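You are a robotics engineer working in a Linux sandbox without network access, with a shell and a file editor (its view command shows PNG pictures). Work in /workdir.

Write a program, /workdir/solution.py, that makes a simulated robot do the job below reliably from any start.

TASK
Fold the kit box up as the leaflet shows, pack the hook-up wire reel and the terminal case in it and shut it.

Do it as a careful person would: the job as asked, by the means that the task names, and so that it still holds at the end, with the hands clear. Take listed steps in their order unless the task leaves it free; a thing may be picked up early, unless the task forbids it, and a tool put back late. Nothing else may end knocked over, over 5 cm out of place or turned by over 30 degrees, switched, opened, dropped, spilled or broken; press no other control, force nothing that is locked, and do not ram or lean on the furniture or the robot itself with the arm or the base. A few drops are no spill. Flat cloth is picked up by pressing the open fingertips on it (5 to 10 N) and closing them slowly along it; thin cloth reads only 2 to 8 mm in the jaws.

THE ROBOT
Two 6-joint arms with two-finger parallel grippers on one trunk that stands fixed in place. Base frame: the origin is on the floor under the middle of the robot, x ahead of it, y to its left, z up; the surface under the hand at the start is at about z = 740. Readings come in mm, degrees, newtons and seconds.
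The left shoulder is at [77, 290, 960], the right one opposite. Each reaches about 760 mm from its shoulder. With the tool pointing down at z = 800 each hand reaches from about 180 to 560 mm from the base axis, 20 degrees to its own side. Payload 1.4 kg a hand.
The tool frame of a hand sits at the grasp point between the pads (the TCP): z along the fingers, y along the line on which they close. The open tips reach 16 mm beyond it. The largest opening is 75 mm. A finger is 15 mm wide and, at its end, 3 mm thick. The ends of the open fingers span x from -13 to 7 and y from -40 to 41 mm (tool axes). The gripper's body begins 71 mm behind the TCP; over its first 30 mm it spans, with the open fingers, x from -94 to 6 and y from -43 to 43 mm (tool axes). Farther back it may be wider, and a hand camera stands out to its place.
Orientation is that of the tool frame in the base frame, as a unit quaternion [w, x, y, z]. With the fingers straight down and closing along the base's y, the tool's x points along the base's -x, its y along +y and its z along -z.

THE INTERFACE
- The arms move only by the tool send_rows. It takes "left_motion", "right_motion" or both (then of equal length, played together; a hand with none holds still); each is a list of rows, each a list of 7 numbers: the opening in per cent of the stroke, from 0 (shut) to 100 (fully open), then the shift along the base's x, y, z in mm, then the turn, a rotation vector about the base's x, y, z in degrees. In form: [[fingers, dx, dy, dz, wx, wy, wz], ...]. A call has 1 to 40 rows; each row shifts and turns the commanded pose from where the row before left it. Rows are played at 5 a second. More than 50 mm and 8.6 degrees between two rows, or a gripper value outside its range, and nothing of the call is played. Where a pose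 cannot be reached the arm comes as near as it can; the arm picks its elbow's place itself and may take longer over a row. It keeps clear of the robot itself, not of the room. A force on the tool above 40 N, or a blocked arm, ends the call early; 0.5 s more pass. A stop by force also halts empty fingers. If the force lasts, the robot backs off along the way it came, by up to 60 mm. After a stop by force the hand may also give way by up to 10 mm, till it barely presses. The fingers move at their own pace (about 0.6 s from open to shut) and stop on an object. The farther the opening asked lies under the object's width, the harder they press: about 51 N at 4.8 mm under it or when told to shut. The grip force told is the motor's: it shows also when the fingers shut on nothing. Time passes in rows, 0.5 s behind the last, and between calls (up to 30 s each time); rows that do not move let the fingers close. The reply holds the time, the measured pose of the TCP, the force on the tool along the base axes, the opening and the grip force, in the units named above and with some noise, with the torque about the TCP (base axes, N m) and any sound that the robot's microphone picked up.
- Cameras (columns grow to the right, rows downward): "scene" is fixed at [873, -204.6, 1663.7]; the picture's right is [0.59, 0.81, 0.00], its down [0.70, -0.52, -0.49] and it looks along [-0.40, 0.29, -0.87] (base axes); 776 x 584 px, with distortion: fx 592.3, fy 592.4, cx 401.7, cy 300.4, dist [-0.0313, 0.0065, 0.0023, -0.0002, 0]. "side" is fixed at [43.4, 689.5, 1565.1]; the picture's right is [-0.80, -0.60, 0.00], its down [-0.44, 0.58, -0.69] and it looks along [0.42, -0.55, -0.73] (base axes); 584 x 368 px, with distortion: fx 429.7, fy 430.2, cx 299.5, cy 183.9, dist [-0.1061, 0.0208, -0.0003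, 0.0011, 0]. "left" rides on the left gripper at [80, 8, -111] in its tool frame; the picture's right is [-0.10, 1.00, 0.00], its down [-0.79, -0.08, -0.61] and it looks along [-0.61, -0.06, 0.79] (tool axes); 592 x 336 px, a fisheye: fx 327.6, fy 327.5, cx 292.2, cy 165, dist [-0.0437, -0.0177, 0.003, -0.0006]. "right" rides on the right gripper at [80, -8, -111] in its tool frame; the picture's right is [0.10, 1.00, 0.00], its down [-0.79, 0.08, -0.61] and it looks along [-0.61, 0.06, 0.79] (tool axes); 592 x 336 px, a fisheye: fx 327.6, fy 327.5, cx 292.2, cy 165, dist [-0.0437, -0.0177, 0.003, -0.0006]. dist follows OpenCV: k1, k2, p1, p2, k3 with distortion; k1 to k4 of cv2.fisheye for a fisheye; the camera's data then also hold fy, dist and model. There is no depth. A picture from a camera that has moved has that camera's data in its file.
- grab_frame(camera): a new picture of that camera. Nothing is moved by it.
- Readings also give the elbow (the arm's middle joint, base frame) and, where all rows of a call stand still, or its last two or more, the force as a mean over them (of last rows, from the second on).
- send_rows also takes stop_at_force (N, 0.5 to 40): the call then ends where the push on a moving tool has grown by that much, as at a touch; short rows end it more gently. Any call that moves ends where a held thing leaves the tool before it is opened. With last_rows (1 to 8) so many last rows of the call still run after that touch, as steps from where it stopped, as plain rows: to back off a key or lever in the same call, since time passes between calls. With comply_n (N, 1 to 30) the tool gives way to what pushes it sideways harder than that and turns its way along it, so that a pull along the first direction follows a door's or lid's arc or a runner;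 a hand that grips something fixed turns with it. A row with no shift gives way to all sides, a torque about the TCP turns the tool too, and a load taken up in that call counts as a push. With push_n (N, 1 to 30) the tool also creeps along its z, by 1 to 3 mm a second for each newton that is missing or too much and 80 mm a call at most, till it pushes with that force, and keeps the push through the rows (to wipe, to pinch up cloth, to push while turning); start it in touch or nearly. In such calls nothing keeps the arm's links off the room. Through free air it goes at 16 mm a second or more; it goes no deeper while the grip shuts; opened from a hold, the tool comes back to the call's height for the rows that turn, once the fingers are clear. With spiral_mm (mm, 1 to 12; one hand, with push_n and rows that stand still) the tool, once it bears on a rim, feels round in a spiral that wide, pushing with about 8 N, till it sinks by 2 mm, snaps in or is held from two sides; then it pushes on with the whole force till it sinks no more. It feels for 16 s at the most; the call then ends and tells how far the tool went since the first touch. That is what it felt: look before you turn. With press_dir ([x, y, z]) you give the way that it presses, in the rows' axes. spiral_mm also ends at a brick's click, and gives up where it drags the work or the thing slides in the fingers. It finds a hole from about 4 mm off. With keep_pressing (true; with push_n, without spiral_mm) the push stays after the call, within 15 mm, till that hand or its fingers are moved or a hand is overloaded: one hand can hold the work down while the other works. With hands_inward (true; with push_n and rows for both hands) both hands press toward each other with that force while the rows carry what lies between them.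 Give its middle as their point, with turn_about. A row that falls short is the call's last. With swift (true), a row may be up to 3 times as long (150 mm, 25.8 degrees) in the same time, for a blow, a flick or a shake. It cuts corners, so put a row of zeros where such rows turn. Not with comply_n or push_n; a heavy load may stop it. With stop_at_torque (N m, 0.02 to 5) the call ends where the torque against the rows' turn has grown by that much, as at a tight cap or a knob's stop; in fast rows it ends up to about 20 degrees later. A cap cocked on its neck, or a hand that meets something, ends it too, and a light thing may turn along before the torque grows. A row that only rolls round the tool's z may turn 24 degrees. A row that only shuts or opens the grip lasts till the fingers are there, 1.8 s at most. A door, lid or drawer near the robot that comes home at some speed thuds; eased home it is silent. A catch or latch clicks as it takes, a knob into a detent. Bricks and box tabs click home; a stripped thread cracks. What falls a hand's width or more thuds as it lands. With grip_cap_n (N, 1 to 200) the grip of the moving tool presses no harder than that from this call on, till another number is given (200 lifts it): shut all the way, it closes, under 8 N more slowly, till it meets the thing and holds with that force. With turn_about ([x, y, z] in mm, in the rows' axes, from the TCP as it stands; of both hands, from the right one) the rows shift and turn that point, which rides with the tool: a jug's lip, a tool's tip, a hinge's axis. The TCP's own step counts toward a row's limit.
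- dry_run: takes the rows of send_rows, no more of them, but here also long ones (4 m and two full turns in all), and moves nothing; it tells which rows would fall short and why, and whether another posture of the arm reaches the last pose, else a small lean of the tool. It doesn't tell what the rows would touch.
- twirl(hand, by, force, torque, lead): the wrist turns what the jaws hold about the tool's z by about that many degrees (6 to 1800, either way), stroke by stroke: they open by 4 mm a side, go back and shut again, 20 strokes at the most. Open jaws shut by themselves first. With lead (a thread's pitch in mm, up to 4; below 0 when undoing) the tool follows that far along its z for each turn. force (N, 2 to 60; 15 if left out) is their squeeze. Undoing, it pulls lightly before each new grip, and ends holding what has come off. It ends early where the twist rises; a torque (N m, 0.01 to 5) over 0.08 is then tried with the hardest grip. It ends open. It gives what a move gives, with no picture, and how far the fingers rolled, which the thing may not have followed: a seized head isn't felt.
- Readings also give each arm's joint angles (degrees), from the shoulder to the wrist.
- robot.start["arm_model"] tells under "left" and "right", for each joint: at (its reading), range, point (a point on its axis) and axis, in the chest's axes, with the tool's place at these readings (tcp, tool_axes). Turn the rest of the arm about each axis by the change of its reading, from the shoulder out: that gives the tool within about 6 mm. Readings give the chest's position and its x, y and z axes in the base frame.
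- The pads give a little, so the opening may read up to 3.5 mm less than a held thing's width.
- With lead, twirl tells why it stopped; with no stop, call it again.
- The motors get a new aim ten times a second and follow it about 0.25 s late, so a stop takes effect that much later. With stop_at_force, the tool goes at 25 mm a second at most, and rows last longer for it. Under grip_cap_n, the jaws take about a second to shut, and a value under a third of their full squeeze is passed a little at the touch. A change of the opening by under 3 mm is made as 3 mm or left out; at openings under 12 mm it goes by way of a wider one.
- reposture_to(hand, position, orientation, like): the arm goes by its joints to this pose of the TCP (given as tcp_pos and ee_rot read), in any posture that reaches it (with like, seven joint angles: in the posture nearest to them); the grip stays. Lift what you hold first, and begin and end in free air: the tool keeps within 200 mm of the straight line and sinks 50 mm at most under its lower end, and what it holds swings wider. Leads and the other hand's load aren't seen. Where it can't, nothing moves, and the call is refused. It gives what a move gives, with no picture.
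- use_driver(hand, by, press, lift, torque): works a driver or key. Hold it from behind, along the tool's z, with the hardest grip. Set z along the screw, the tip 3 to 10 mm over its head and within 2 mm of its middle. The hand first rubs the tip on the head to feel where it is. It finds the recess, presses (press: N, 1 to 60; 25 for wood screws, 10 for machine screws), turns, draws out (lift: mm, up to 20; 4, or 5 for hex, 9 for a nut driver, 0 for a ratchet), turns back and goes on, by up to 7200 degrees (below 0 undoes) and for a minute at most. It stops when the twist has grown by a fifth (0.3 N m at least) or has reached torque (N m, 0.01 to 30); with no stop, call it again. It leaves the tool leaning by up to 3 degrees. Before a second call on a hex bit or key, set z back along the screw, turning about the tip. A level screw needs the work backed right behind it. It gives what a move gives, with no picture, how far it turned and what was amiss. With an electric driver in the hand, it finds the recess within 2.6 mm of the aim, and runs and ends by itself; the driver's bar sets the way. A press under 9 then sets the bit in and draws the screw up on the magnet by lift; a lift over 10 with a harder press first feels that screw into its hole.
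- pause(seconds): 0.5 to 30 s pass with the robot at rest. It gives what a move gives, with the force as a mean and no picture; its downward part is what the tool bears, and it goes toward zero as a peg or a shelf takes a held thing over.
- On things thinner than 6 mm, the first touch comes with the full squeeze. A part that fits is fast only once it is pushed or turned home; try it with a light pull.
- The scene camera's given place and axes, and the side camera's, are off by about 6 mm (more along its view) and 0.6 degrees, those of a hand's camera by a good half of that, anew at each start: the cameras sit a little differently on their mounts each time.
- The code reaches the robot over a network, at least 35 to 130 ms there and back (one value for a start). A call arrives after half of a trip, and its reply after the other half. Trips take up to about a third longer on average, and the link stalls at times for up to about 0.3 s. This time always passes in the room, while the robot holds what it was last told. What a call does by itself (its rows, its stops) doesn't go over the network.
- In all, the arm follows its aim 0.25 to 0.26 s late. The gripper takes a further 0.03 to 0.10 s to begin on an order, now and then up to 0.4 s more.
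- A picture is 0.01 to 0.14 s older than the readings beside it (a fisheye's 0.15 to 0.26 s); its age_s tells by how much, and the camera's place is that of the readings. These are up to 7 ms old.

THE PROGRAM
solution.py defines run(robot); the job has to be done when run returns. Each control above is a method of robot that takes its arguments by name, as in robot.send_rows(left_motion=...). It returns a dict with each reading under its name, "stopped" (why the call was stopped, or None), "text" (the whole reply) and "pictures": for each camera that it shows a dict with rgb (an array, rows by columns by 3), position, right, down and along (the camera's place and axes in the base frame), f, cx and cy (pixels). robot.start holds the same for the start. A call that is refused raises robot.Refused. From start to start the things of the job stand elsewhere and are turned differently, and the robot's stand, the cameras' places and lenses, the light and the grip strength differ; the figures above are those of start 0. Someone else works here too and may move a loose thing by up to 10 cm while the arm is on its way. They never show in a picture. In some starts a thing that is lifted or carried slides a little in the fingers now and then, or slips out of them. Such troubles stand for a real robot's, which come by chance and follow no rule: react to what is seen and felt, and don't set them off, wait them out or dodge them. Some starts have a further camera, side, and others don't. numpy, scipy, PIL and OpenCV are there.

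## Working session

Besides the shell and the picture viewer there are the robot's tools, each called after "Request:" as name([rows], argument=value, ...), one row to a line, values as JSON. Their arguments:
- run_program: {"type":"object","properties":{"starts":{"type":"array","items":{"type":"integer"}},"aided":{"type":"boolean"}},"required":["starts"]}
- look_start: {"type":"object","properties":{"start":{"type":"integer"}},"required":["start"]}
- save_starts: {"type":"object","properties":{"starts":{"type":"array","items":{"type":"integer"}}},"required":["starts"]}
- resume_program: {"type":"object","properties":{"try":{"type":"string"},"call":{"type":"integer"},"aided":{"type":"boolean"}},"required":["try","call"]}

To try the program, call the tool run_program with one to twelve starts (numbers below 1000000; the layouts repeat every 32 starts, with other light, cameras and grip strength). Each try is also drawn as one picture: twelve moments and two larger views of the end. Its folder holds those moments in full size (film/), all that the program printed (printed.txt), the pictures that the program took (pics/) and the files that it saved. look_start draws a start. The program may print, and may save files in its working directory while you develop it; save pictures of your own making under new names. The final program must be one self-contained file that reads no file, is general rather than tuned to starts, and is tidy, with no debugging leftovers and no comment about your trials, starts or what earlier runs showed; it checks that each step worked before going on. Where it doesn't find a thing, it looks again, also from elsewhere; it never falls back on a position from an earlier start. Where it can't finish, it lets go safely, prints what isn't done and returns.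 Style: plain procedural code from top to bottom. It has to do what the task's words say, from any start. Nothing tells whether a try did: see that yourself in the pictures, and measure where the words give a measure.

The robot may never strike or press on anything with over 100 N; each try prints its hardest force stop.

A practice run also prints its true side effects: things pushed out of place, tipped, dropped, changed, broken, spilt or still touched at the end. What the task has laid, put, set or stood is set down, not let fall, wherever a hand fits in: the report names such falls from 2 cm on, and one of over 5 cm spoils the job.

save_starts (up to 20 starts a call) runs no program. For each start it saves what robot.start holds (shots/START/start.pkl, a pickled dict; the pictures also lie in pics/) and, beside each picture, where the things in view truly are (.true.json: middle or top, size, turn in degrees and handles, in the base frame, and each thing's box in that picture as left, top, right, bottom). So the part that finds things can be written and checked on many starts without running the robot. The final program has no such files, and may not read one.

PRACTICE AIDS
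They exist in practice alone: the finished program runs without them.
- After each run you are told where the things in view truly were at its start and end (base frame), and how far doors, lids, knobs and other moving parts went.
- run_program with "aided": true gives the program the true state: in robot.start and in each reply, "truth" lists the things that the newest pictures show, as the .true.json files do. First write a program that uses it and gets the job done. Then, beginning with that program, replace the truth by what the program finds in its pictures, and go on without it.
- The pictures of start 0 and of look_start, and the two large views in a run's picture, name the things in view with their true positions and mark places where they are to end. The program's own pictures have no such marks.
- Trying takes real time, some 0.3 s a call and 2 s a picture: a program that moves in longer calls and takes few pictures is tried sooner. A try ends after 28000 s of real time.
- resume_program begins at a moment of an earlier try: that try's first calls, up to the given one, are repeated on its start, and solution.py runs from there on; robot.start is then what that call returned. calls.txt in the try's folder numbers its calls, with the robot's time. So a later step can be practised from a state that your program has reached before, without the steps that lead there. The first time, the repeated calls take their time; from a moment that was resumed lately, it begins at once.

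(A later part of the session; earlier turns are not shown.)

```bash
cd /workdir; ls; cat core.py
```

```text
__pycache__
an.py
c1.py
cam.py
clear.py
core.py
dev.py
exp1.py
fake.py
kin.py
last.sh
lib.py
mont.py
old
opt1.py
opt2.py
pics
poses.json
runs
shots
sol_dev.py
solution.py
start0
t1.py
task.py
v
vis.py
from types import SimpleNamespace

import cv2
import numpy as np
from scipy.spatial.transform import Rotation

S = SimpleNamespace()
LEFT, RIGHT = 1, -1
NAME = {LEFT: "left", RIGHT: "right"}
TABLE = 740.0
RAD = np.pi / 180


class GiveUp(Exception):
    pass


# ---------------------------------------------------------------- geometry

def vec(*a):
    return np.array(a, float)


def unit(a):
    return np.asarray(a, float) / np.linalg.norm(a)


def turn(degrees):
    return Rotation.from_rotvec(np.asarray(degrees, float) * RAD).as_matrix()


def turn_of(R):
    return Rotation.from_matrix(R).as_rotvec() / RAD


def rx(a):
    return turn([a, 0, 0])


def ry(a):
    return turn([0, a, 0])


def rz(a):
    return turn([0, 0, a])


def cos(a):
    return np.cos(a * RAD)


def sin(a):
    return np.sin(a * RAD)


DOWN = np.diag([-1.0, 1.0, -1.0])
TIP = vec(0, 0, 16)
APEX = vec(5.3, 39.4, 16)

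# ---------------------------------------------------------------- the blank


def mirrored(outline):
    return [(u, -v) for u, v in outline[::-1]]


def whole(half):
    return half + mirrored(half)


SIDE = [(63.3, 81.5), (63.3, 129.4), (-63.3, 129.4), (-63.3, 81.5)]
FRONT_EAR = [(-63.3, 127.4), (-103, 127.4), (-122.3, 117.4), (-122.3, 84.2), (-63.3, 84.2)]
BACK_EAR = [(63.3, 84.2), (118.8, 84.2), (118.8, 117), (99, 127.4), (63.3, 127.4)]
WING = [(231, 77), (216.3, 116.9), (166, 116.9), (143, 105.2), (127.6, 92.7), (120.2, 77)]
INNER = [(-121.5, 78), (-166, 75.4), (-166, 62), (-169, 61), (-169, 29), (-166, 28)]
SLOT = [(-62.2, 26.2), (-62.2, 62.8), (-57.6, 62.8), (-57.6, 26.2)]
# panel: parent, point on the crease, axis of the crease, outline, numbers of its cut edges
PANELS = {
    "base": (None, (0, 0), (1, 0), whole([(66.6, 81.5), (-66.6, 81.5)]), []),
    "left side": ("base", (0, 81.5), (1, 0), SIDE, [1]),
    "right side": ("base", (0, -81.5), (-1, 0), mirrored(SIDE), [1]),
    "left front ear": ("left side", (-63.3, 0), (0, 1), FRONT_EAR, [0, 1, 2, 3]),
    "right front ear": ("right side", (-63.3, 0), (0, 1), mirrored(FRONT_EAR), [0, 1, 2, 3]),
    "left back ear": ("left side", (63.3, 0), (0, -1), BACK_EAR, [0, 1, 2, 3]),
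    "right back ear": ("right side", (63.3, 0), (0, -1), mirrored(BACK_EAR), [0, 1, 2, 3]),
    "front wall": ("base", (-66.6, 0), (0, 1), whole([(-66.6, 82), (-114.6, 82)]), [0, 2]),
    "wall top": ("front wall", (-114.6, 0), (0, 1), whole([(-114.6, 78), (-121.5, 78)]), [0, 2]),
    "inner wall": ("wall top", (-121.5, 0), (0, 1), whole(INNER), [0, 1, 3, 5, 7, 9, 10]),
    "back wall": ("base", (66.6, 0), (0, -1), whole([(114.5, 81), (66.6, 81)]), [0, 2]),
    "lid": ("back wall", (114.5, 0), (0, -1), whole([(237.6, 77), (114.5, 77)]), []),
    "left lid wing": ("lid", (0, 77), (1, 0), WING, [0, 1, 2, 3, 4]),
    "right lid wing": ("lid", (0, -77), (-1, 0), mirrored(WING), [0, 1, 2, 3, 4]),
    "lid flap": ("lid", (237.6, 0), (0, -1), whole([(277.5, 61), (237.6, 72)]), [0, 2, 3]),
}
PARTS = list(PANELS)


def edge_samples():
    """Points along the cut edges: panel, u, v and the edge's direction."""
    rows = []
    for k, (_, _, _, outline, cut) in enumerate(PANELS.values()):
        edges = [(outline[i], outline[(i + 1) % len(outline)]) for i in cut]
        if k == 0:
            edges = [(s[i], s[(i + 1) % 4]) for s in (SLOT, mirrored(SLOT)) for i in range(4)]
        for a, b in edges:
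            a, d = vec(*a), vec(*b) - a
            length = np.linalg.norm(d)
            n = max(1, int((length - 2) / 4))
            rows += [[k, *(a + unit(d) * (1 + (length - 2) * (i + 0.5) / n)), *unit(d)] for i in range(n)]
    return np.array(rows)


def half_planes(outline):
    p = cv2.convexHull(np.float32(outline))[:, 0]
    d = np.roll(p, -1, 0) - p
    n = np.c_[d[:, 1], -d[:, 0]] / np.linalg.norm(d, axis=1)[:, None]
    return np.c_[n, (n * p).sum(1)]


def creases_above(part):
    return [] if part == "base" else [part] + creases_above(PANELS[part][0])


SAMPLES = edge_samples()
OWNER = SAMPLES[:, 0].astype(int)
HULLS = [half_planes(p[3]) for p in PANELS.values()]
CARRIES = np.array([[a in creases_above(b) for a in PARTS] for b in PARTS])
CREASE_AT = np.array([[*p[1], 0.0] for p in PANELS.values()])
CREASE_AXIS = np.array([[*p[2], 0.0] for p in PANELS.values()])


def panel_frames(angles):
    """Rotation and origin of every panel in the box's frame."""
    folds = turn(CREASE_AXIS * angles[:, None])
    Rs, ts = [np.eye(3)], [vec(0, 0, 1.5)]
    for k in range(1, len(PARTS)):
        up = PARTS.index(PANELS[PARTS[k]][0])
        ts.append(ts[up] + Rs[up] @ (CREASE_AT[k] - folds[k] @ CREASE_AT[k]))
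        Rs.append(Rs[up] @ folds[k])
    return np.array(Rs), np.array(ts)


# ---------------------------------------------------------------- what is believed
# One Kalman state: for each arm its joint offsets, its stand's shift and its camera's
# mount; then the box's place and turn; then the angle of every crease.

ARM = {LEFT: 0, RIGHT: 15}
BOX = slice(30, 33)
FOLD = slice(33, 33 + len(PARTS))
ARM_SPREAD = [0.7, 0.7, 0.7, 3, 3, 3, 8, 8, 8, 2.5, 2.5, 2.5, 0.35, 0.35, 0.35]


def fold(part):
    return S.x[FOLD][PARTS.index(part)]


def believe(index, value, spread):
    S.x[index] = value
    S.P[index, :] = S.P[:, index] = 0
    S.P[index, index] = spread ** 2


def expect(part, angle, spread):
    believe(FOLD.start + PARTS.index(part), angle, spread)


def doubt_box(mm, degrees):
    S.P[BOX, BOX] += np.diag([mm, mm, degrees]) ** 2


def box_frame(x=None):
    cx, cy, yaw = (S.x if x is None else x)[BOX]
    return vec(cx, cy, TABLE), rz(yaw)


# ---------------------------------------------------------------- the arms

JOINTS = [0, 1, 3, 4, 5, 6]
STIFFNESS = vec(70, 70, 70, 10, 11, 10) * RAD
FLEX = vec(0.15, 0.05, 0.02, 0.75, 0, 0)
FRICTION = vec(0.25, 0.85, 0.5, 0.42, 0.41, 0.45)
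BACKLASH = vec(0.17, 0, 0, 0, 0, 0)


def joint_frames(h, q):
    """TCP, tool axes, and each joint's point and axis, for joint angles in degrees."""
    arm = S.arm[h]
    R, t, points, axes = np.eye(3), np.zeros(3), [], []
    for point, axis, Q in zip(arm.points, arm.axes, turn(arm.axes * (q - arm.at)[:, None])):
        points.append(R @ point + t)
        axes.append(R @ axis)
        t, R = t + R @ (point - Q @ point), R @ Q
    return R @ arm.tcp + t, R @ arm.tool, np.array(points), np.array(axes)


def forward(h, q):
    """Pose of the point between the fingertips, and its Jacobian (mm and degrees by degrees)."""
    p, R, points, axes = joint_frames(h, q)
    p = p + R @ TIP
    return p, R, np.vstack([np.cross(axes, p - points).T * RAD, axes.T])


def inverse(h, p, R, q):
    """Joint angles near q for a pose of the fingertips, and how far they miss it."""
    scale = vec(1, 1, 1, 5, 5, 5)
    for _ in range(30):
        p0, R0, J = forward(h, q)
        miss = np.r_[p - p0, turn_of(R @ R0.T)] * scale
        if np.abs(miss).max() < 0.005:
            break
        J = J * scale[:, None]
        step = np.linalg.solve(J.T @ J + 0.002 * np.eye(6), J.T @ miss)
        q = q + step * min(1, 20 / np.abs(step).max())
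    return q, np.linalg.norm(miss)


def read_pose(h):
    w, x, y, z = S.reply[NAME[h] + "_ee_rot"]
    R = Rotation.from_quat([x, y, z, w]).as_matrix()
    return vec(*S.reply[NAME[h] + "_tcp_pos"]) + R @ TIP, R


def read_joints(h):
    return inverse(h, *read_pose(h), vec(*S.reply[NAME[h] + "_joint angles"])[JOINTS])[0]


def true_pose(h, q, x=None):
    """Where the fingertips really are when the motors read q."""
    x = (S.x if x is None else x)[ARM[h]:]
    p, R, _ = forward(h, q + x[:6] - S.arm[h].slack)
    return p + x[6:9], R


def width_of(h):
    return S.reply[NAME[h] + "_gripper_width"]


def take_readings(h):
    """Makes the measured pose the wanted one, as the robot does after a stop."""
    arm = S.arm[h]
    arm.q, arm.sent = read_joints(h), read_pose(h)
    arm.wrench, arm.slack = np.zeros(6), np.zeros(6)


def set_up(robot):
    S.robot, S.reply, S.arm = robot, robot.start, {}
    S.x = np.zeros(FOLD.stop)
    S.P = np.diag(np.r_[ARM_SPREAD, ARM_SPREAD, 10, 10, 3, np.full(len(PARTS), 0.01)] ** 2)
    chest = vec(*robot.start["chest position"])
    for h, name in NAME.items():
        model = robot.start["arm_model"][name]
        axes = np.array(model["axis"])[JOINTS]
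        S.arm[h] = SimpleNamespace(
            at=vec(*model["at"])[JOINTS], range=np.array(model["range"])[JOINTS],
            points=np.array(model["point"])[JOINTS] + chest, axes=axes / np.linalg.norm(axes, axis=1)[:, None],
            tcp=vec(*model["tcp"]) + chest, tool=Rotation.from_matrix(np.array(model["tool_axes"]).T).as_matrix(),
            width=min(75.0, width_of(h)), heading=np.zeros(6), seen_at=np.zeros(6))
        take_readings(h)


def way(point, R, width, force=(0, 0, 0), finger=0, torque=(0, 0, 0), side=LEFT, frame=None):
    """A waypoint, given in the box's frame and mirrored for side=RIGHT.

    point is the middle between the fingertips, or the tip of finger +1 or -1; force acts there."""
    origin, B = frame or box_frame()
    M = np.diag([1.0, side, 1.0])
    lever = R @ vec(0, finger * width / 2, 0)
    torque = np.cross(lever / 1000, force) + torque
    return (origin + B @ M @ (point - lever), B @ M @ R @ M, width,
            np.r_[B @ M @ force, side * B @ M @ torque])


ROOM = (np.zeros(3), np.eye(3))


def here(h):
    arm = S.arm[h]
    return (*true_pose(h, arm.q), arm.width, arm.wrench)


def rows_to(h, p, R, width, wrench):
    """Rows that aim the soft joints past a pose by their friction and by the load they are to bear."""
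    arm, x = S.arm[h], S.x[ARM[h]:]
    before = arm.q + x[:6] - arm.slack
    q, miss = inverse(h, p - x[6:9], R, before)
    if miss > 2 or np.any(q - x[:6] < arm.range[:, 0] - 3) or np.any(q - x[:6] > arm.range[:, 1] + 3):
        raise GiveUp(f"the {NAME[h]} hand can't reach {p.round()}")
    J = forward(h, q)[2]
    torque = J[:3].T @ wrench[:3] / RAD / 1000 + J[3:].T @ wrench[3:]
    arm.heading = np.clip(arm.heading + (q - before) / 0.1, -1, 1)
    arm.slack = FLEX * torque + BACKLASH * np.tanh((torque + 0.3 * arm.heading) / 0.1)
    arm.q, arm.width, arm.wrench = q - x[:6] + arm.slack, width, wrench
    p, R, _ = forward(h, arm.q + FRICTION * arm.heading + torque / STIFFNESS)
    shift = p - R @ TIP - (arm.sent[0] - arm.sent[1] @ TIP)
    row = np.r_[width / 0.75, shift, turn_of(R @ arm.sent[1].T)]
    arm.sent = p, R
    return row


def move(paths, speed=25, spin=6, ramp=4, rest=0, **options):
    """Moves one hand or both along waypoints; speed, spin and ramp are mm, degrees and N a row."""
    rows = {h: [] for h in paths}
    for goals in zip(*paths.values()):
        legs = {h: (here(h), goal) for h, goal in zip(paths, goals)}
        n = max(int(np.ceil(max(np.linalg.norm(b[0] - a[0]) / speed, np.linalg.norm(turn_of(b[1] @ a[1].T)) / spin,
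                                np.linalg.norm(b[3][:3] - a[3][:3]) / ramp, 1e-3))) for a, b in legs.values())
        for t in np.arange(1, n + 1) / n:
            step = {h: rows_to(h, a[0] + (b[0] - a[0]) * t, turn(turn_of(b[1] @ a[1].T) * t) @ a[1],
                               a[2] + (b[2] - a[2]) * t, a[3] + (b[3] - a[3]) * t) for h, (a, b) in legs.items()}
            parts = 1 + int(max(max(np.linalg.norm(r[1:4]) / 48, np.linalg.norm(r[4:]) / 8.3) for r in step.values()))
            for h, r in step.items():
                rows[h] += [[float(np.clip(r[0], 0, 100)), *(r[1:] / parts).tolist()]] * parts
    for h in paths:
        rows[h] += [rows[h][-1][:1] + [0.0] * 6] * rest
    for first in range(0, len(next(iter(rows.values()))), 40):
        S.reply = S.robot.send_rows(**{NAME[h] + "_motion": r[first:first + 40] for h, r in rows.items()}, **options)
        if S.reply["stopped"]:
            for h in paths:
                take_readings(h)
            return False
    return True


def lag(h):
    """How far the fingertips are from where they are wanted, in the box's frame."""
    return box_frame()[1].T @ (true_pose(h, read_joints(h))[0] - here(h)[0])


# ---------------------------------------------------------------- seeing

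def lens(cam, X):
    x, y, z = X[..., 0], X[..., 1], X[..., 2]
    k = cam["dist"]
    if cam["model"] == "fisheye":
        r = np.hypot(x, y) + 1e-9
        th = np.minimum(np.arctan2(r, z), 1.4)
        d = th * np.polyval([k[3], k[2], k[1], k[0], 1], th * th) / r
        a, b = x * d, y * d
    else:
        x, y = x / z, y / z
        r2 = x * x + y * y
        s = np.polyval([k[4], k[1], k[0], 1], r2)
        a = x * s + 2 * k[2] * x * y + k[3] * (r2 + 2 * x * x)
        b = y * s + k[2] * (r2 + 2 * y * y) + 2 * k[3] * x * y
    return np.stack([cam["f"] * a + cam["cx"], cam["fy"] * b + cam["cy"]], -1)


def picture(source):
    """A new picture of a hand's camera or of a fixed one."""
    name = NAME.get(source, source)
    cam = dict(S.robot.grab_frame(camera=name)["pictures"][name], hand=source if source in NAME else None)
    cam["eye"] = vec(*cam["position"])
    cam["axes"] = Rotation.from_matrix(np.array([cam["right"], cam["down"], cam["along"]]).T).as_matrix()
    cam["soft"] = cv2.GaussianBlur(cam["rgb"].astype(np.float32), (0, 0), 0.7)
    if cam["hand"]:
        p, R = read_pose(source)
        cam.update(q=read_joints(source), mount=(R.T @ (cam["eye"] - p), R.T @ cam["axes"]), width=width_of(source))
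    return cam


def mount_of(cam, x):
    x = x[ARM[cam["hand"]]:]
    return cam["mount"][0] + x[9:12], turn(x[12:15]) @ cam["mount"][1]


def camera_in_room(cam, x):
    if not cam["hand"]:
        return cam["eye"], cam["axes"]
    p, R = true_pose(cam["hand"], cam["q"], x)
    eye, axes = mount_of(cam, x)
    return p + R @ eye, R @ axes


def camera_in_box(cam, x):
    (origin, B), (eye, axes) = box_frame(x), camera_in_room(cam, x)
    return B.T @ (eye - origin), B.T @ axes


def find_fingertips(cam):
    """Fixes a hand camera's mount by the two open fingertips, seen against the card."""
    def predict(x):
        eye, axes = mount_of(cam, x)
        return lens(cam, (np.array([APEX * [1, -1, 1], APEX]) - TIP - eye) @ axes).ravel()

    seen = []
    for px in predict(S.x).reshape(2, 2):
        x0, y0 = np.int32(px) - [35, 28]
        light = cv2.resize(cam["soft"][y0:y0 + 70, x0:x0 + 70].max(2), None, fx=4, fy=4)
        dark, bright = np.percentile(light[180:], 8), np.median(light[:100])
        _, labels, stats, _ = cv2.connectedComponentsWithStats(np.uint8(light < (dark + bright) / 2))
        if bright < 1.7 * dark or len(stats) < 2:
            return False
        ys, xs = np.nonzero(labels == 1 + np.argmax(stats[1:, 4]))
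        top = ys < ys.min() + 12
        seen += [x0 + xs[top].mean() / 4 - 0.375, y0 + ys[top].mean() / 4 - 0.375]
    miss = seen - predict(S.x)
    H = np.array([predict(S.x + 0.1 * e) - predict(S.x) for e in np.eye(len(S.x))]).T / 0.1
    spread = H @ S.P @ H.T + 0.8 ** 2 * np.eye(4)
    if miss @ np.linalg.solve(spread, miss) > 25:
        return False
    gain = S.P @ H.T @ np.linalg.inv(spread)
    S.x, S.P = S.x + gain @ miss, S.P - gain @ H @ S.P
    return True


def covered(Rs, ts, eye, P, own):
    """Which points have another panel in front of them, and which have one behind them."""
    front, behind = np.zeros(len(P), bool), np.zeros(len(P), bool)
    for k, hull in enumerate(HULLS):
        e = Rs[k].T @ (eye - ts[k])
        D = (P - ts[k]) @ Rs[k] - e
        t = (np.sign(e[2]) * 1.5 - e[2]) / np.where(abs(D[:, 2]) < 1e-6, 1e-6, D[:, 2])
        hit = (((e[:2] + D[:, :2] * t[:, None]) @ hull[:, :2].T - hull[:, 2]).max(1) < 0.5) & (own != k) & (t > 0)
        front |= hit & (t < 0.99)
        behind |= hit & (t > 1.01)
    return front, behind


def edges_in_view(cam, eye, axes, angles):
    """The edge samples that a camera should show, with their pixels and outward normals."""
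    Rs, ts = panel_frames(angles)
    R = Rs[OWNER]
    face = np.sign(((eye - ts[OWNER]) * R[:, :, 2]).sum(1))
    local = np.c_[SAMPLES[:, 1:3], 1.5 * face]
    P = np.einsum("nij,nj->ni", R, local) + ts[OWNER]
    along = np.einsum("nij,nj->ni", R[:, :, :2], SAMPLES[:, 3:5])
    px = lens(cam, (P - eye) @ axes)
    d = lens(cam, (P + along - eye) @ axes) - px
    out = lens(cam, (P + np.cross(along, R[:, :, 2]) - eye) @ axes) - px
    normal = np.c_[d[:, 1], -d[:, 0]] / (np.linalg.norm(d, axis=1)[:, None] + 1e-9)
    normal *= np.sign((normal * out).sum(1))[:, None]
    sight = (eye - P) / np.linalg.norm(eye - P, axis=1)[:, None]
    front, behind = covered(Rs, ts, eye, P, OWNER)
    ok = ~front & np.all((px > 3) & (px < vec(*cam["rgb"].shape[1::-1]) - 4), axis=1)
    ok &= (abs((sight * R[:, :, 2]).sum(1)) > 0.15) & (((P - eye) @ axes)[:, 2] > 20)
    return SimpleNamespace(owner=OWNER[ok], local=local[ok], px=px[ok], normal=normal[ok], on_card=behind[ok])


def seek_edges(cam, view, reach):
    """Searches along each normal for the card's edge; gives where it is and whether it was found."""
    steps = np.arange(-reach - 5, reach + 6)
    X = np.float32(view.px[:, None] + view.normal[:, None] * steps[None, :, None])
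    across = np.float32(view.normal[:, ::-1] * [1, -1])[:, None]
    red, green, blue = np.moveaxis(sum(
        cv2.remap(cam["soft"], X + across * j, None, cv2.INTER_LINEAR, borderMode=cv2.BORDER_REPLICATE)
        for j in (-1, 0, 1)) / 3, 2, 0)
    warm = (red - blue) / (red + blue + 10)
    card = (warm > 0.11) & (warm < 0.5) & (green > blue) & (green > 0.66 * red) & (red > 45)
    finger = (warm < 0.11) & (warm > -0.07) & (red + green + blue < 200)
    tone = red - 0.4 * blue

    def at(A, j):
        return A[:, 5 + j:len(steps) - 5 + j]

    drop = (at(tone, -1) - at(tone, 1)) / (at(tone, -3) + 15)
    drop = np.where(view.on_card[:, None], np.maximum(drop, -0.7 * drop), drop)
    drop = drop * (at(card, -3) & ~(at(finger, 3) & at(finger, 5)))
    best = np.argmax(drop * np.exp(-0.5 * (steps[5:-5] / (0.9 * reach)) ** 2), 1)
    i, j = np.arange(len(best)), np.clip(best, 1, 2 * reach - 1)
    a, b, c = drop[i, j - 1], drop[i, j], drop[i, j + 1]
    offset = j - reach + np.clip(0.5 * (a - c) / np.minimum(a - 2 * b + c, -1e-6), -1, 1)
    return view.px + view.normal * offset[:, None], (b > 0.12) & (best == j)


def fit_box(cam, reaches=(12, 8, 5, 3, 3), wobble=1.0):
    """Fits the box's edges in a picture. Gives the new state, its covariance and the edges that match."""
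    n = len(S.x)
    prior = np.zeros((n + 6, n + 6))
    prior[:n, :n] = S.P
    prior[n:, n:] = np.diag(np.repeat([0.4, 0.08] if cam["hand"] else [6, 0.6], 3) * wobble) ** 2
    weight0, x0 = np.linalg.inv(prior), np.r_[S.x, np.zeros(6)]

    def camera(x):
        eye, axes = camera_in_box(cam, x)
        return eye + x[n:n + 3], turn(x[n + 3:]) @ axes

    x, moves = x0.copy(), np.zeros((6, n + 6))
    eye, axes = camera(x)
    for i in [*range(FOLD.start), *range(n, n + 6)]:
        e, a = camera(x + 0.01 * np.eye(n + 6)[i])
        moves[:, i] = np.r_[e - eye, turn_of(a @ axes.T)] / 0.01
    for reach in reaches:
        view = edges_in_view(cam, *camera(x), x[FOLD])
        if len(view.px) < 10:
            return S.x, S.P, view.owner[:0], view.owner
        seen, found = seek_edges(cam, view, reach)
        for _ in range(4):
            (eye, axes), (Rs, ts) = camera(x), panel_frames(x[FOLD])
            P = np.einsum("nij,nj->ni", Rs[view.owner], view.local) + ts[view.owner]
            px = lens(cam, (P - eye) @ axes)
            miss = ((seen - px) * view.normal).sum(1)
            G = np.stack([((lens(cam, (P + 0.1 * e - eye) @ axes) - px) * view.normal).sum(1) for e in np.eye(3)], 1) / 0.1
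            H = -np.c_[G, np.cross(P - eye, G) * RAD] @ moves
            pivots, hinges = np.einsum("kij,kj->ki", Rs, CREASE_AT) + ts, np.einsum("kij,kj->ki", Rs, CREASE_AXIS)
            H[:, FOLD] = (np.cross(P[:, None] - pivots, G[:, None]) * hinges).sum(2) * CARRIES[view.owner] * RAD
            w = found / (1 + (miss / (reach / 4)) ** 2) / (0.4 * reach) ** 2
            weight = weight0 + H.T @ (H * w[:, None])
            x = x + np.linalg.solve(weight, H.T @ (w * miss) + weight0 @ (x0 - x))
    cam["fitted"] = camera(x)
    return x[:n], np.linalg.inv(weight)[:n, :n], view.owner[found & (abs(miss) < 1.5)], view.owner


def look(h, reaches=(12, 8, 5, 3, 3)):
    """Takes a picture with a hand's camera and corrects the state by it."""
    cam, arm, first = picture(h), S.arm[h], ARM[h]
    drift = np.minimum(abs(cam["q"] - arm.seen_at), 40) * vec(0.001, 0.001, 0.001, 0.004, 0.004, 0.004)
    S.P[first:first + 6, first:first + 6] += np.diag(drift ** 2)
    arm.seen_at = cam["q"]
    S.x, S.P, cam["matched"], cam["expected"] = fit_box(cam, reaches, 1 + np.linalg.norm(arm.wrench[:3]) / 4)
    return cam
```

```bash
cd /workdir; cat task.py; cat dev.py; cat solution.py; cat last.sh
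```

```text
from core import *

BENCH = vec(428, 0, 0)
WIDE = (30, 20, 12, 8, 5, 3, 3)
SPRING = 20


def part(side, name):
    return f"{NAME[side]} {name}"


def lean(out=0, back=0, roll=0):
    """Tool axes for the left hand: its top leans out to its own side and back toward the robot,
    and its body is rolled toward the other hand."""
    return rx(-out) @ ry(-back) @ rz(-roll) @ DOWN


def corner_drop(R, width=0):
    """How far the lowest corner of the fingertips lies under their middle."""
    return 5.5 * abs(R[2, 0]) + (width / 2 + 3) * abs(R[2, 1])


def park(h):
    return way(vec(280, 300, 930), DOWN, 75, side=h, frame=ROOM)


def raised(h, mm):
    p, R, width, _ = here(h)
    return p + [0, 0, mm], R, width, np.zeros(6)


def relax(h):
    """A waypoint where the hand really is, without any push."""
    return (*true_pose(h, read_joints(h)), S.arm[h].width, np.zeros(6))


def survey():
    for h in (LEFT, RIGHT):
        move({-h: [park(-h)], h: [way(vec(0, 0, 150), lean(back=10), 75, side=h)]}, speed=35, rest=1)
        find_fingertips(look(h, WIDE))
        for p, R in (((-30, 40, 90), lean(20, 0, 80)), ((20, -10, 70), lean(0, 25, -20)), ((-40, 0, 70), lean(25, 10, 30))):
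            move({h: [way(vec(*p), R, 75, side=h)]}, speed=35, spin=8, rest=1)
            find_fingertips(look(h))


def centre_blank():
    """Slides the blank under two fingertips to where both hands reach all of it."""
    def finger(h, spot, height, force=(0, 0, 0)):
        away = spot - S.arm[h].points[0]
        R = rz(np.arctan2(away[1], away[0]) / RAD) @ lean(back=22)
        return way(spot + [0, 0, height + corner_drop(R)], R, 0, force, frame=ROOM)

    for _ in range(14):
        (origin, B), off = box_frame(), BENCH - S.x[BOX]
        if np.linalg.norm(off[:2]) < 7 and abs(off[2]) < 4:
            return
        grips = {h: vec(-35, 85 * h, 3) for h in NAME}
        spots = {h: origin + B @ g for h, g in grips.items()}
        needs = {h: vec(*BENCH[:2], TABLE) + rz(BENCH[2]) @ g - spots[h] for h, g in grips.items()}
        share = min(1, 35 / max(np.linalg.norm(d) for d in needs.values()))
        off = off * share
        shifts = {h: origin + [*off[:2], 0] + rz(off[2]) @ B @ g - spots[h] for h, g in grips.items()}
        ends = {h: spots[h] + shifts[h] * (1.25 + 8 / (np.linalg.norm(shifts[h]) + 2)) for h in NAME}
        pull = {h: 3.5 * shifts[h] / (np.linalg.norm(shifts[h]) + 2) - [0, 0, 6] for h in NAME}
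        move({h: [finger(h, spots[h], 60), finger(h, spots[h], 10)] for h in NAME})
        move({h: [finger(h, spots[h], 0), finger(h, spots[h], 0, pull[h]), finger(h, ends[h], 0, pull[h]),
                  finger(h, ends[h], 0)] for h in NAME}, speed=6)
        move({h: [finger(h, ends[h], 90)] for h in NAME}, rest=1)
        S.x[BOX] += off
        doubt_box(8, 3)
        look(LEFT, WIDE)
        look(RIGHT)
    raise GiveUp("the blank doesn't slide into reach")


def press_base(h, force=18):
    """Holds the base down with the shut fingertips."""
    R = lean(out=28, back=10)
    spot = vec(3, 16, 3 + corner_drop(R))
    move({h: [way(spot + [0, 0, 80], R, 0, side=h), way(spot + [0, 0, 10], R, 0, side=h)]})
    move({h: [way(spot, R, 0, side=h), way(spot, R, 0, (0, 0, -force), side=h)]}, speed=5)


def lift_off(h):
    p, R, width, _ = here(h)
    move({h: [(p, R, width, np.zeros(6)), raised(h, 90)]})


def set_after(angle):
    """The angle that a crease springs back to from a fold this far."""
    return 0.55 * (angle - 10)


def fold_for(angle):
    return angle / 0.55 + 10


def flap_of(h, name):
    """A flap that is creased to the base. In its own frame it lies along y, seen as by the left hand."""
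    origin, B = box_frame()
    if name == "front wall":
        return SimpleNamespace(name=name, length=99.4, torque=0.23, tilt=15, stance=rz(-90) @ ACROSS, finger=-1,
                               frame=(origin + B @ vec(-66.6, 20 * h, 1.5), B @ rz(90 * h)))
    return SimpleNamespace(name=name, length=48, torque=0.18, tilt=25, stance=DOWN, finger=1, frame=(origin + B @ vec(0, 81.5 * h, 1.5), B))


ACROSS = lean(out=27, roll=90)


def on_flap(angle, r):
    """A point on a flap's outer face, and the directions along it and across it."""
    radial, normal = vec(0, cos(angle), sin(angle)), vec(0, -sin(angle), cos(angle))
    return r * radial - 1.5 * normal, radial, normal


def prise(h, flap):
    """Lifts a flat flap by the friction of one pad on its edge, till its crease takes a set."""
    R, need = rx(-8) @ flap.stance, 1600 * flap.torque / flap.length

    def pad(angle, push=0, lift=0, gap=0, height=0):
        point, radial, normal = on_flap(angle, flap.length + gap)
        return way(point + [0, 0, height + 5.5 * abs(R[2, 0])], R, 40, lift * normal - push * radial, flap.finger, side=h, frame=flap.frame)

    move({h: [pad(0, gap=8, height=70), pad(0, gap=8, height=14)]}, rest=1)
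    look(h)
    push = 1.92 * need
    move({h: [pad(0, 0, -2.5, gap=8), pad(0, 1, -2.5), pad(0, push, -2), pad(7, push, need / 3), pad(14, push, need / 1.5), pad(21, push, need),
              pad(27, push, need), pad(33, 0.9 * push, 0.8 * need)]}, speed=5)
    probe("prised")
    move({h: [pad(15, push / 3, 0), pad(12, gap=12)]}, speed=5)
    expect(flap.name, 12, 6)
    move({h: [pad(12, gap=12, height=30)]}, rest=1)
    look(h, WIDE)


def swing(h, at, start, ends, force):
    """Bends a crease along its arc, suiting the push to how far the finger trails.

    at(angle, force) is the pushing finger's waypoint. Tells whether the finger stayed on the card."""
    angle = start
    for end in ends:
        arc = np.linspace(angle, end, int((end - angle) / 10) + 2)[1:]
        if not move({h: [at(a, force * min(1, (a - start) / (fold_for(max(0, start)) - start))) for a in arc]}, speed=7, rest=1):
            return False
        trail = -lag(h) @ box_frame()[1].T @ unit(here(h)[3][:3])
        note(f"swing {end:.0f} force {force:.1f} trail {trail:.1f}", h)
        if abs(trail) > 15:
            return False
        angle, force = end, max(0.3, force + 0.1 * trail)
    return True


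def bend(h, flap, goal, hold=0):
    """Bends a flap that stands clear of the table over to an angle, with one pad behind it."""
    R, start = rx(-flap.tilt) @ flap.stance, fold(flap.name)
    depth = min(16, (on_flap(start, flap.length)[0][2] - 5.5 * abs(R[2, 0])) / cos(flap.tilt))

    def pad(angle, force, gap=0):
        point, radial, normal = on_flap(angle, flap.length)
        point = point - vec(0, sin(flap.tilt), cos(flap.tilt)) * depth if angle < 90 - flap.tilt else point - radial * depth
        force *= np.interp(angle, [55, 70], [1 - depth / flap.length, 1])
        push = force * (normal - radial * np.interp(angle, [10, 30, 60], [1.2, 0.6, 0]))
        return way(point + [0, gap, 0], R, 35, push, flap.finger, side=h, frame=flap.frame)

    move({h: [pad(start, 0, gap=12)]}, speed=10)
    force = 1000 * flap.torque / (flap.length - depth)
    swing(h, pad, start, [a for a in (100, 125) if a < goal] + [goal], 0.9 * force)
    if hold:
        move({h: [pad(goal, hold)]}, ramp=2)
        S.robot.pause(seconds=7)
    probe("over")
    back = set_after(goal) * (1.16 if hold else 1)
    move({h: [pad(a, force * (a - back) / (goal - back)) for a in np.linspace(goal, back, 5)[1:]] + [pad(back - 8, 0, gap=12)]}, speed=12)
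    expect(flap.name, back, 5)


def view_side(h):
    move({h: [raised(h, 30), way(vec(0, 110, 90), lean(out=35, roll=80), 75, side=h)]}, spin=8, rest=1)
    doubt_box(2, 1)
    look(h, WIDE)


def fold_sides():
    for h in (LEFT, RIGHT):
        move({h: [way(vec(0, 130, 110), lean(out=8), 40, side=h)]})
        press_base(-h)
        side = flap_of(h, part(h, "side"))
        prise(h, side)
        bend(h, side, 70)
        look(h, WIDE)
        bend(h, side, 142, hold=11)
        view_side(h)
        lift_off(-h)


def bulge(R, normal, rise):
    """How far the shut fingers stand out from their tips' middle toward a wall that reaches up by rise."""
    corners = np.array([[x, y, 0] for x in (-5.5, 5.5) for y in (-3, 3)]) @ R.T
    edges = np.array([[-0.76, 0, -1], [-0.76, 0, -1], [0, -0.28, -1], [0, 0.28, -1]]) @ R.T
    return (np.r_[corners, corners + edges * (rise - corners[:, 2:]) / edges[:, 2:]] @ normal).max()


def push_ear(h, end, goal):
    """Swings the ear at the front (end=-1) or back (end=1) of a side inward.

    The finger begins low on the ear, where it doesn't tip the side over."""
    name = part(h, "front ear" if end < 0 else "back ear")
    start = fold(name)

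    def tip(angle, force, gap=0, height=0):
        R = lean(out=np.interp(angle, [40, 130], [30, 10]), back=np.interp(angle, [20, 80], [12, 33] if end < 0 else [15, 0]))
        radial, normal = vec(end * cos(angle), -sin(angle), 0), vec(-end * sin(angle), -cos(angle), 0)
        z = np.interp(angle, [0, 30, 70, 100], [9, 15, 26, 29] if end < 0 else [9, 13, 19, 22])
        point = vec(63.3 * end, 82, z + height) + 45 * radial - (1.5 + bulge(R, normal, 45 - z) + gap) * normal
        return way(point, R, 0, force * (normal + radial * np.interp(angle, [90, 120], [0, 0.6])), side=h)

    move({h: [tip(start, 0, 15, 60), tip(start, 0, 15, 10), tip(start, 0, 10)]}, speed=15, spin=8)
    move({h: [tip(10, 2), tip(25, 2)]}, speed=7)
    for a in (50, 75, 100, 120, goal):
        move({h: [tip(a - 10, 1.2), tip(a, 1.2)]}, speed=7, rest=1)
        probe(str(a))
    S.robot.pause(seconds=6)
    probe("held")
    back = set_after(goal) * 1.16
    move({h: [tip(a, 0) for a in (goal - 20, back + 15, back)] + [tip(back, 0, 6, 50)]}, speed=12, rest=1)
    probe("free")
    expect(name, back, 6)


def right_side(h):
    """Stands a side upright again that its ears have drawn outward."""
    R = lean(out=30)
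    move({h: [way(vec(0, 115, 80), R, 0, side=h), way(vec(0, 115, 36), R, 0, side=h)]}, speed=15, spin=8)
    move({h: [way(vec(0, 85, 36), R, 0, (0, -2.5, 0), side=h)]}, speed=7, rest=1)
    probe("pushed")
    move({h: [way(vec(0, 105, 40), R, 0, side=h)]}, speed=10, rest=1)
    probe("free")


def fold_ears():
    for h in (RIGHT, LEFT):
        move({h: [way(vec(0, 130, 110), lean(out=27), 0, side=h)]})
        press_base(-h, force=14)
        for end in (-1, 1):
            push_ear(h, end, 140)
        right_side(h)
        view_side(h)
        lift_off(-h)


def raise_front():
    h = LEFT
    flap = flap_of(h, "front wall")
    move({h: [way(vec(-120, 60, 110), ACROSS, 40, side=h)]}, spin=8)
    press_base(-h, force=20)
    prise(h, flap)
    bend(h, flap, 92)
    move({h: [raised(h, 40)]}, rest=1)
    look(h, WIDE)


def on_inner(wall, top, inner, r):
    """A point on the inner wall's outer face, and the direction into that face."""
    angles = np.cumsum([wall, top, inner])
    normal = vec(sin(angles[2]), 0, cos(angles[2]))
    return vec(-66.6 - cos(angles) @ [48, 6.9, r], 22, 1.5 + sin(angles) @ [48, 6.9, r]) - 1.5 * normal, normal


def roll_front():
    h = LEFT
    start = fold("front wall")

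    def tip(wall, top, inner, force, width=52, gap=0):
        point, normal = on_inner(wall, top, inner, 31)
        slope = wall + top + inner
        R = ry(-np.interp(slope, [50, 90, 180], [17, 22, 3])) @ ACROSS
        edge = np.interp(slope, [160, 200], [3, 0]) + np.interp(slope, [40, 85], [12, 0])
        return way(point - [edge + gap, 0, -2], R, width, force * normal, finger=1, side=h)

    p, *rest = tip(start, 0, 0, 0, 14, gap=8)
    move({h: [(p + [0, 0, 60], *rest), (p, *rest)]}, speed=15)
    for stage in ([(start, 0, 0, 0, 14), (70, 3, 3, 1.2, 14), (88, 5, 5, 3, 26)], [(90, 15, 8, 8, 38), (90, 30, 8, 6.5)], [(90, 50, 8, 5.5), (90, 70, 8, 5.5)],
                  [(90, 90, 8, 5.5)], [(90, 93, 20, 9)], [(90, 93, 35, 8, 47)], [(90, 93, 50, 7, 39)], [(90, 93, 65, 7, 30)], [(90, 93, 80, 7, 20)]):
        move({h: [tip(*a) for a in stage]}, speed=5, rest=1)
        probe(str(stage[-1]))
    p, R, *_ = tip(90, 90, 90, 0, 10)
    move({h: [(p, R, 0, np.zeros(6))]}, speed=3, rest=4)
    probe("squeezed")
    move({h: [(p, R, 40, np.zeros(6))]}, rest=2)
    move({h: [way(vec(-64, 45, 65), ACROSS, 40, side=h), way(vec(-70, 70, 110), ACROSS, 40, side=h)]}, rest=1)
    probe("free")
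    look(h)
    lift_off(-h)


def probe(tag):
    pass


def note(*a):
    pass
"""dev harness: logging, checkpoints, truth"""
import pickle,os,sys,time,traceback,copy
import numpy as np, cv2
import core
from core import *
np.set_printoptions(precision=1,suppress=True,linewidth=250)
D=SimpleNamespace(n=0,truth={},tn={},cams=[],t0=time.time())
def say(*a):
    with open('out.txt','a') as f: print(*a,file=f)
class Proxy:
    def __init__(s,r): s.r=r; s.start=r.start; s.Refused=r.Refused
    def __getattr__(s,k):
        f=getattr(s.r,k)
        def g(**kw):
            r=f(**kw); D.n+=1
            for t in r.get('truth',[]) if k=='grab_frame' else []: D.truth[t['name']]=t; D.tn[t['name']]=D.n
            if k!='grab_frame':
                extra=[l[:260] for l in r['text'].split('\n') if not l.startswith(('time','left_','right_','chest','left joints','right joints','stops so far'))]
                if extra: say(f'[{D.n}] !!',extra)
                if 'out of reach' in r['text'] and D.strict: raise RuntimeError('short')
            return r
        return g
def short(p): return ''.join(w[0] for w in p.split())
def tangles(since=0):
    return {n[8:]:t['now'] for n,t in D.truth.items() if 'now' in t and D.tn[n]>=since}
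def tbox():
    b=D.truth['kit box']; return np.array([*b['centre'][:2],b['yaw']+90])
def truth(*cams,tag=''):
    n0=D.n+1
    for c in cams or ('scene',): keep(core.picture(c),tag)
    b=D.truth.get('kit box',{})
    T={short(k):v for k,v in sorted(tangles(n0).items())}; T['box']=(*b.get('centre'),b.get('yaw',0)+90,b.get('tilt'))
    say(f'      T',' '.join(f'{k}={v}' for k,v in T.items() if np.abs(np.subtract(v,D.said.get(k,0))).max()>0.7)); D.said.update({k:v for k,v in T.items() if np.abs(np.subtract(v,D.said.get(k,0))).max()>0.7})
def keep(cam,tag):
    c={k:v for k,v in cam.items() if k not in('soft','rgb')}
    D.cams.append(dict(n=D.n,tag=tag,cam=c,x=S.x.copy(),P=S.P.copy(),slack={h:a.slack.copy() for h,a in S.arm.items()},ang=tangles(D.n),truth={k:v for k,v in D.truth.items() if D.tn[k]==D.n},reply={k:v for k,v in S.reply.items() if k not in('pictures','truth','text','arm_model')}))
def show(tag,*hs):
    o=f'[{D.n}] {tag}'; c,B=box_frame()
    for h in hs:
        p,R=true_pose(h,read_joints(h))
        o+=f' {NAME[h][0]}: tip{B.T@(p-c)} lag{lag(h)} F{B.T@np.array(S.reply[NAME[h]+"_contact_force"])} w{width_of(h)}'
    say(o)
def use_truth(box=False):
    for p,a in tangles().items(): expect(p,a,0.5)
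    if box:
        for i,v in enumerate(tbox()): believe(30+i,v,0.7)
def checkpoint(name):
    st={k:v for k,v in vars(S).items() if k not in('robot','reply')}
    st['reply']={k:v for k,v in S.reply.items() if k not in('pictures','truth')}
    pickle.dump((D.n,st,D.truth,D.tn),open(f'ck_{name}.pkl','wb')); say(f'== checkpoint {name} call {D.n} t={S.reply["time"]} cpu={time.process_time():.0f}')
def run_steps(robot,steps,resume=None,stop=None):
    robot=Proxy(robot); names=[f.__name__ for f in steps]; first=0
    if resume:
        run,name=resume[:2]; D.n,st,D.truth,D.tn=pickle.load(open(f'/workdir/runs/{run}/ck_{name}.pkl','rb')); vars(S).update(st); S.robot=robot
        first=names.index(resume[2]) if len(resume)>2 else names.index(name)+1
    else:
        set_up(robot)
        for t in robot.start.get('truth',[]): D.truth[t['name']]=t; D.tn[t['name']]=0
    try:
        for f in steps[first:]:
            f(); checkpoint(f.__name__)
            if f.__name__==stop: break
    except Exception: say(traceback.format_exc()[-900:])
    pickle.dump((D.cams,S.arm),open('cams.pkl','wb'))
def draw(cam,eye,axes,angles,s=2):
    im=cv2.resize(cam['rgb'][...,::-1],None,fx=s,fy=s,interpolation=cv2.INTER_CUBIC)
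    for p in edges_in_view(cam,eye,axes,angles).px: cv2.circle(im,tuple(np.int32((p+.5)*s*16-8)),18,(0,0,255),-1,shift=4)
    return im
def hook(task):
    """logs every look; with D.fix the true crease angles replace the seen ones"""
    def lk(h,*a,**kw):
        x0,P0=S.x.copy(),S.P.copy(); cam=core.look(h,*a,**kw); keep(cam,'look'); D.cams[-1].update(x0=x0,P0=P0)
        T=tangles(D.n); sd=np.sqrt(np.diag(S.P))[FOLD]
        o=' '.join(f'{short(p)}={fold(p):.0f}~{sd[k]:.0f}/{T.get(p,"?")}' for k,p in enumerate(PARTS) if sd[k]>0.6 or abs(fold(p)-T.get(p,fold(p)))>1 or np.sqrt(np.diag(P0))[FOLD][k]>2)
        say(f'[{D.n}]   look {NAME[h][0]} {len(cam["matched"])}/{len(cam["expected"])} box',S.x[BOX],'err',S.x[BOX]-tbox() if D.tn.get('kit box')==D.n else '',o)
        if D.fix:
            for p,a in T.items():
                if abs(fold(p)-a)>1: expect(p,a,0.5)
        return cam
    def probe(tag): show(tag,*[h for h in NAME if S.arm[h].wrench[2]>-13]); truth('scene',tag=tag)
    task.look=lk; task.probe=probe; task.note=lambda t,*h: show('  '+t,*h)
D.fix=True; D.strict=True; D.said={}
import sys; sys.path.insert(0,'/workdir')
from dev import *
import task
hook(task)
def seed(): use_truth(True)
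def run(robot):
    run_steps(robot,[seed,task.survey,task.centre_blank,task.fold_sides,task.fold_ears,task.raise_front,task.roll_front],resume=('024_start0','fold_sides'),stop='raise_front')
#!/bin/bash
d=/workdir/runs/$(ls /workdir/runs | tail -1); echo $d; python3 -c "
import sys,re
t=open('$d/out.txt').read().replace('\n      T',' T'); t=re.sub(r'\[ +','[',t); t=re.sub(r' +',' ',t)
print('\n'.join(l[:${1:-250}] for l in t.split('\n')))"
```

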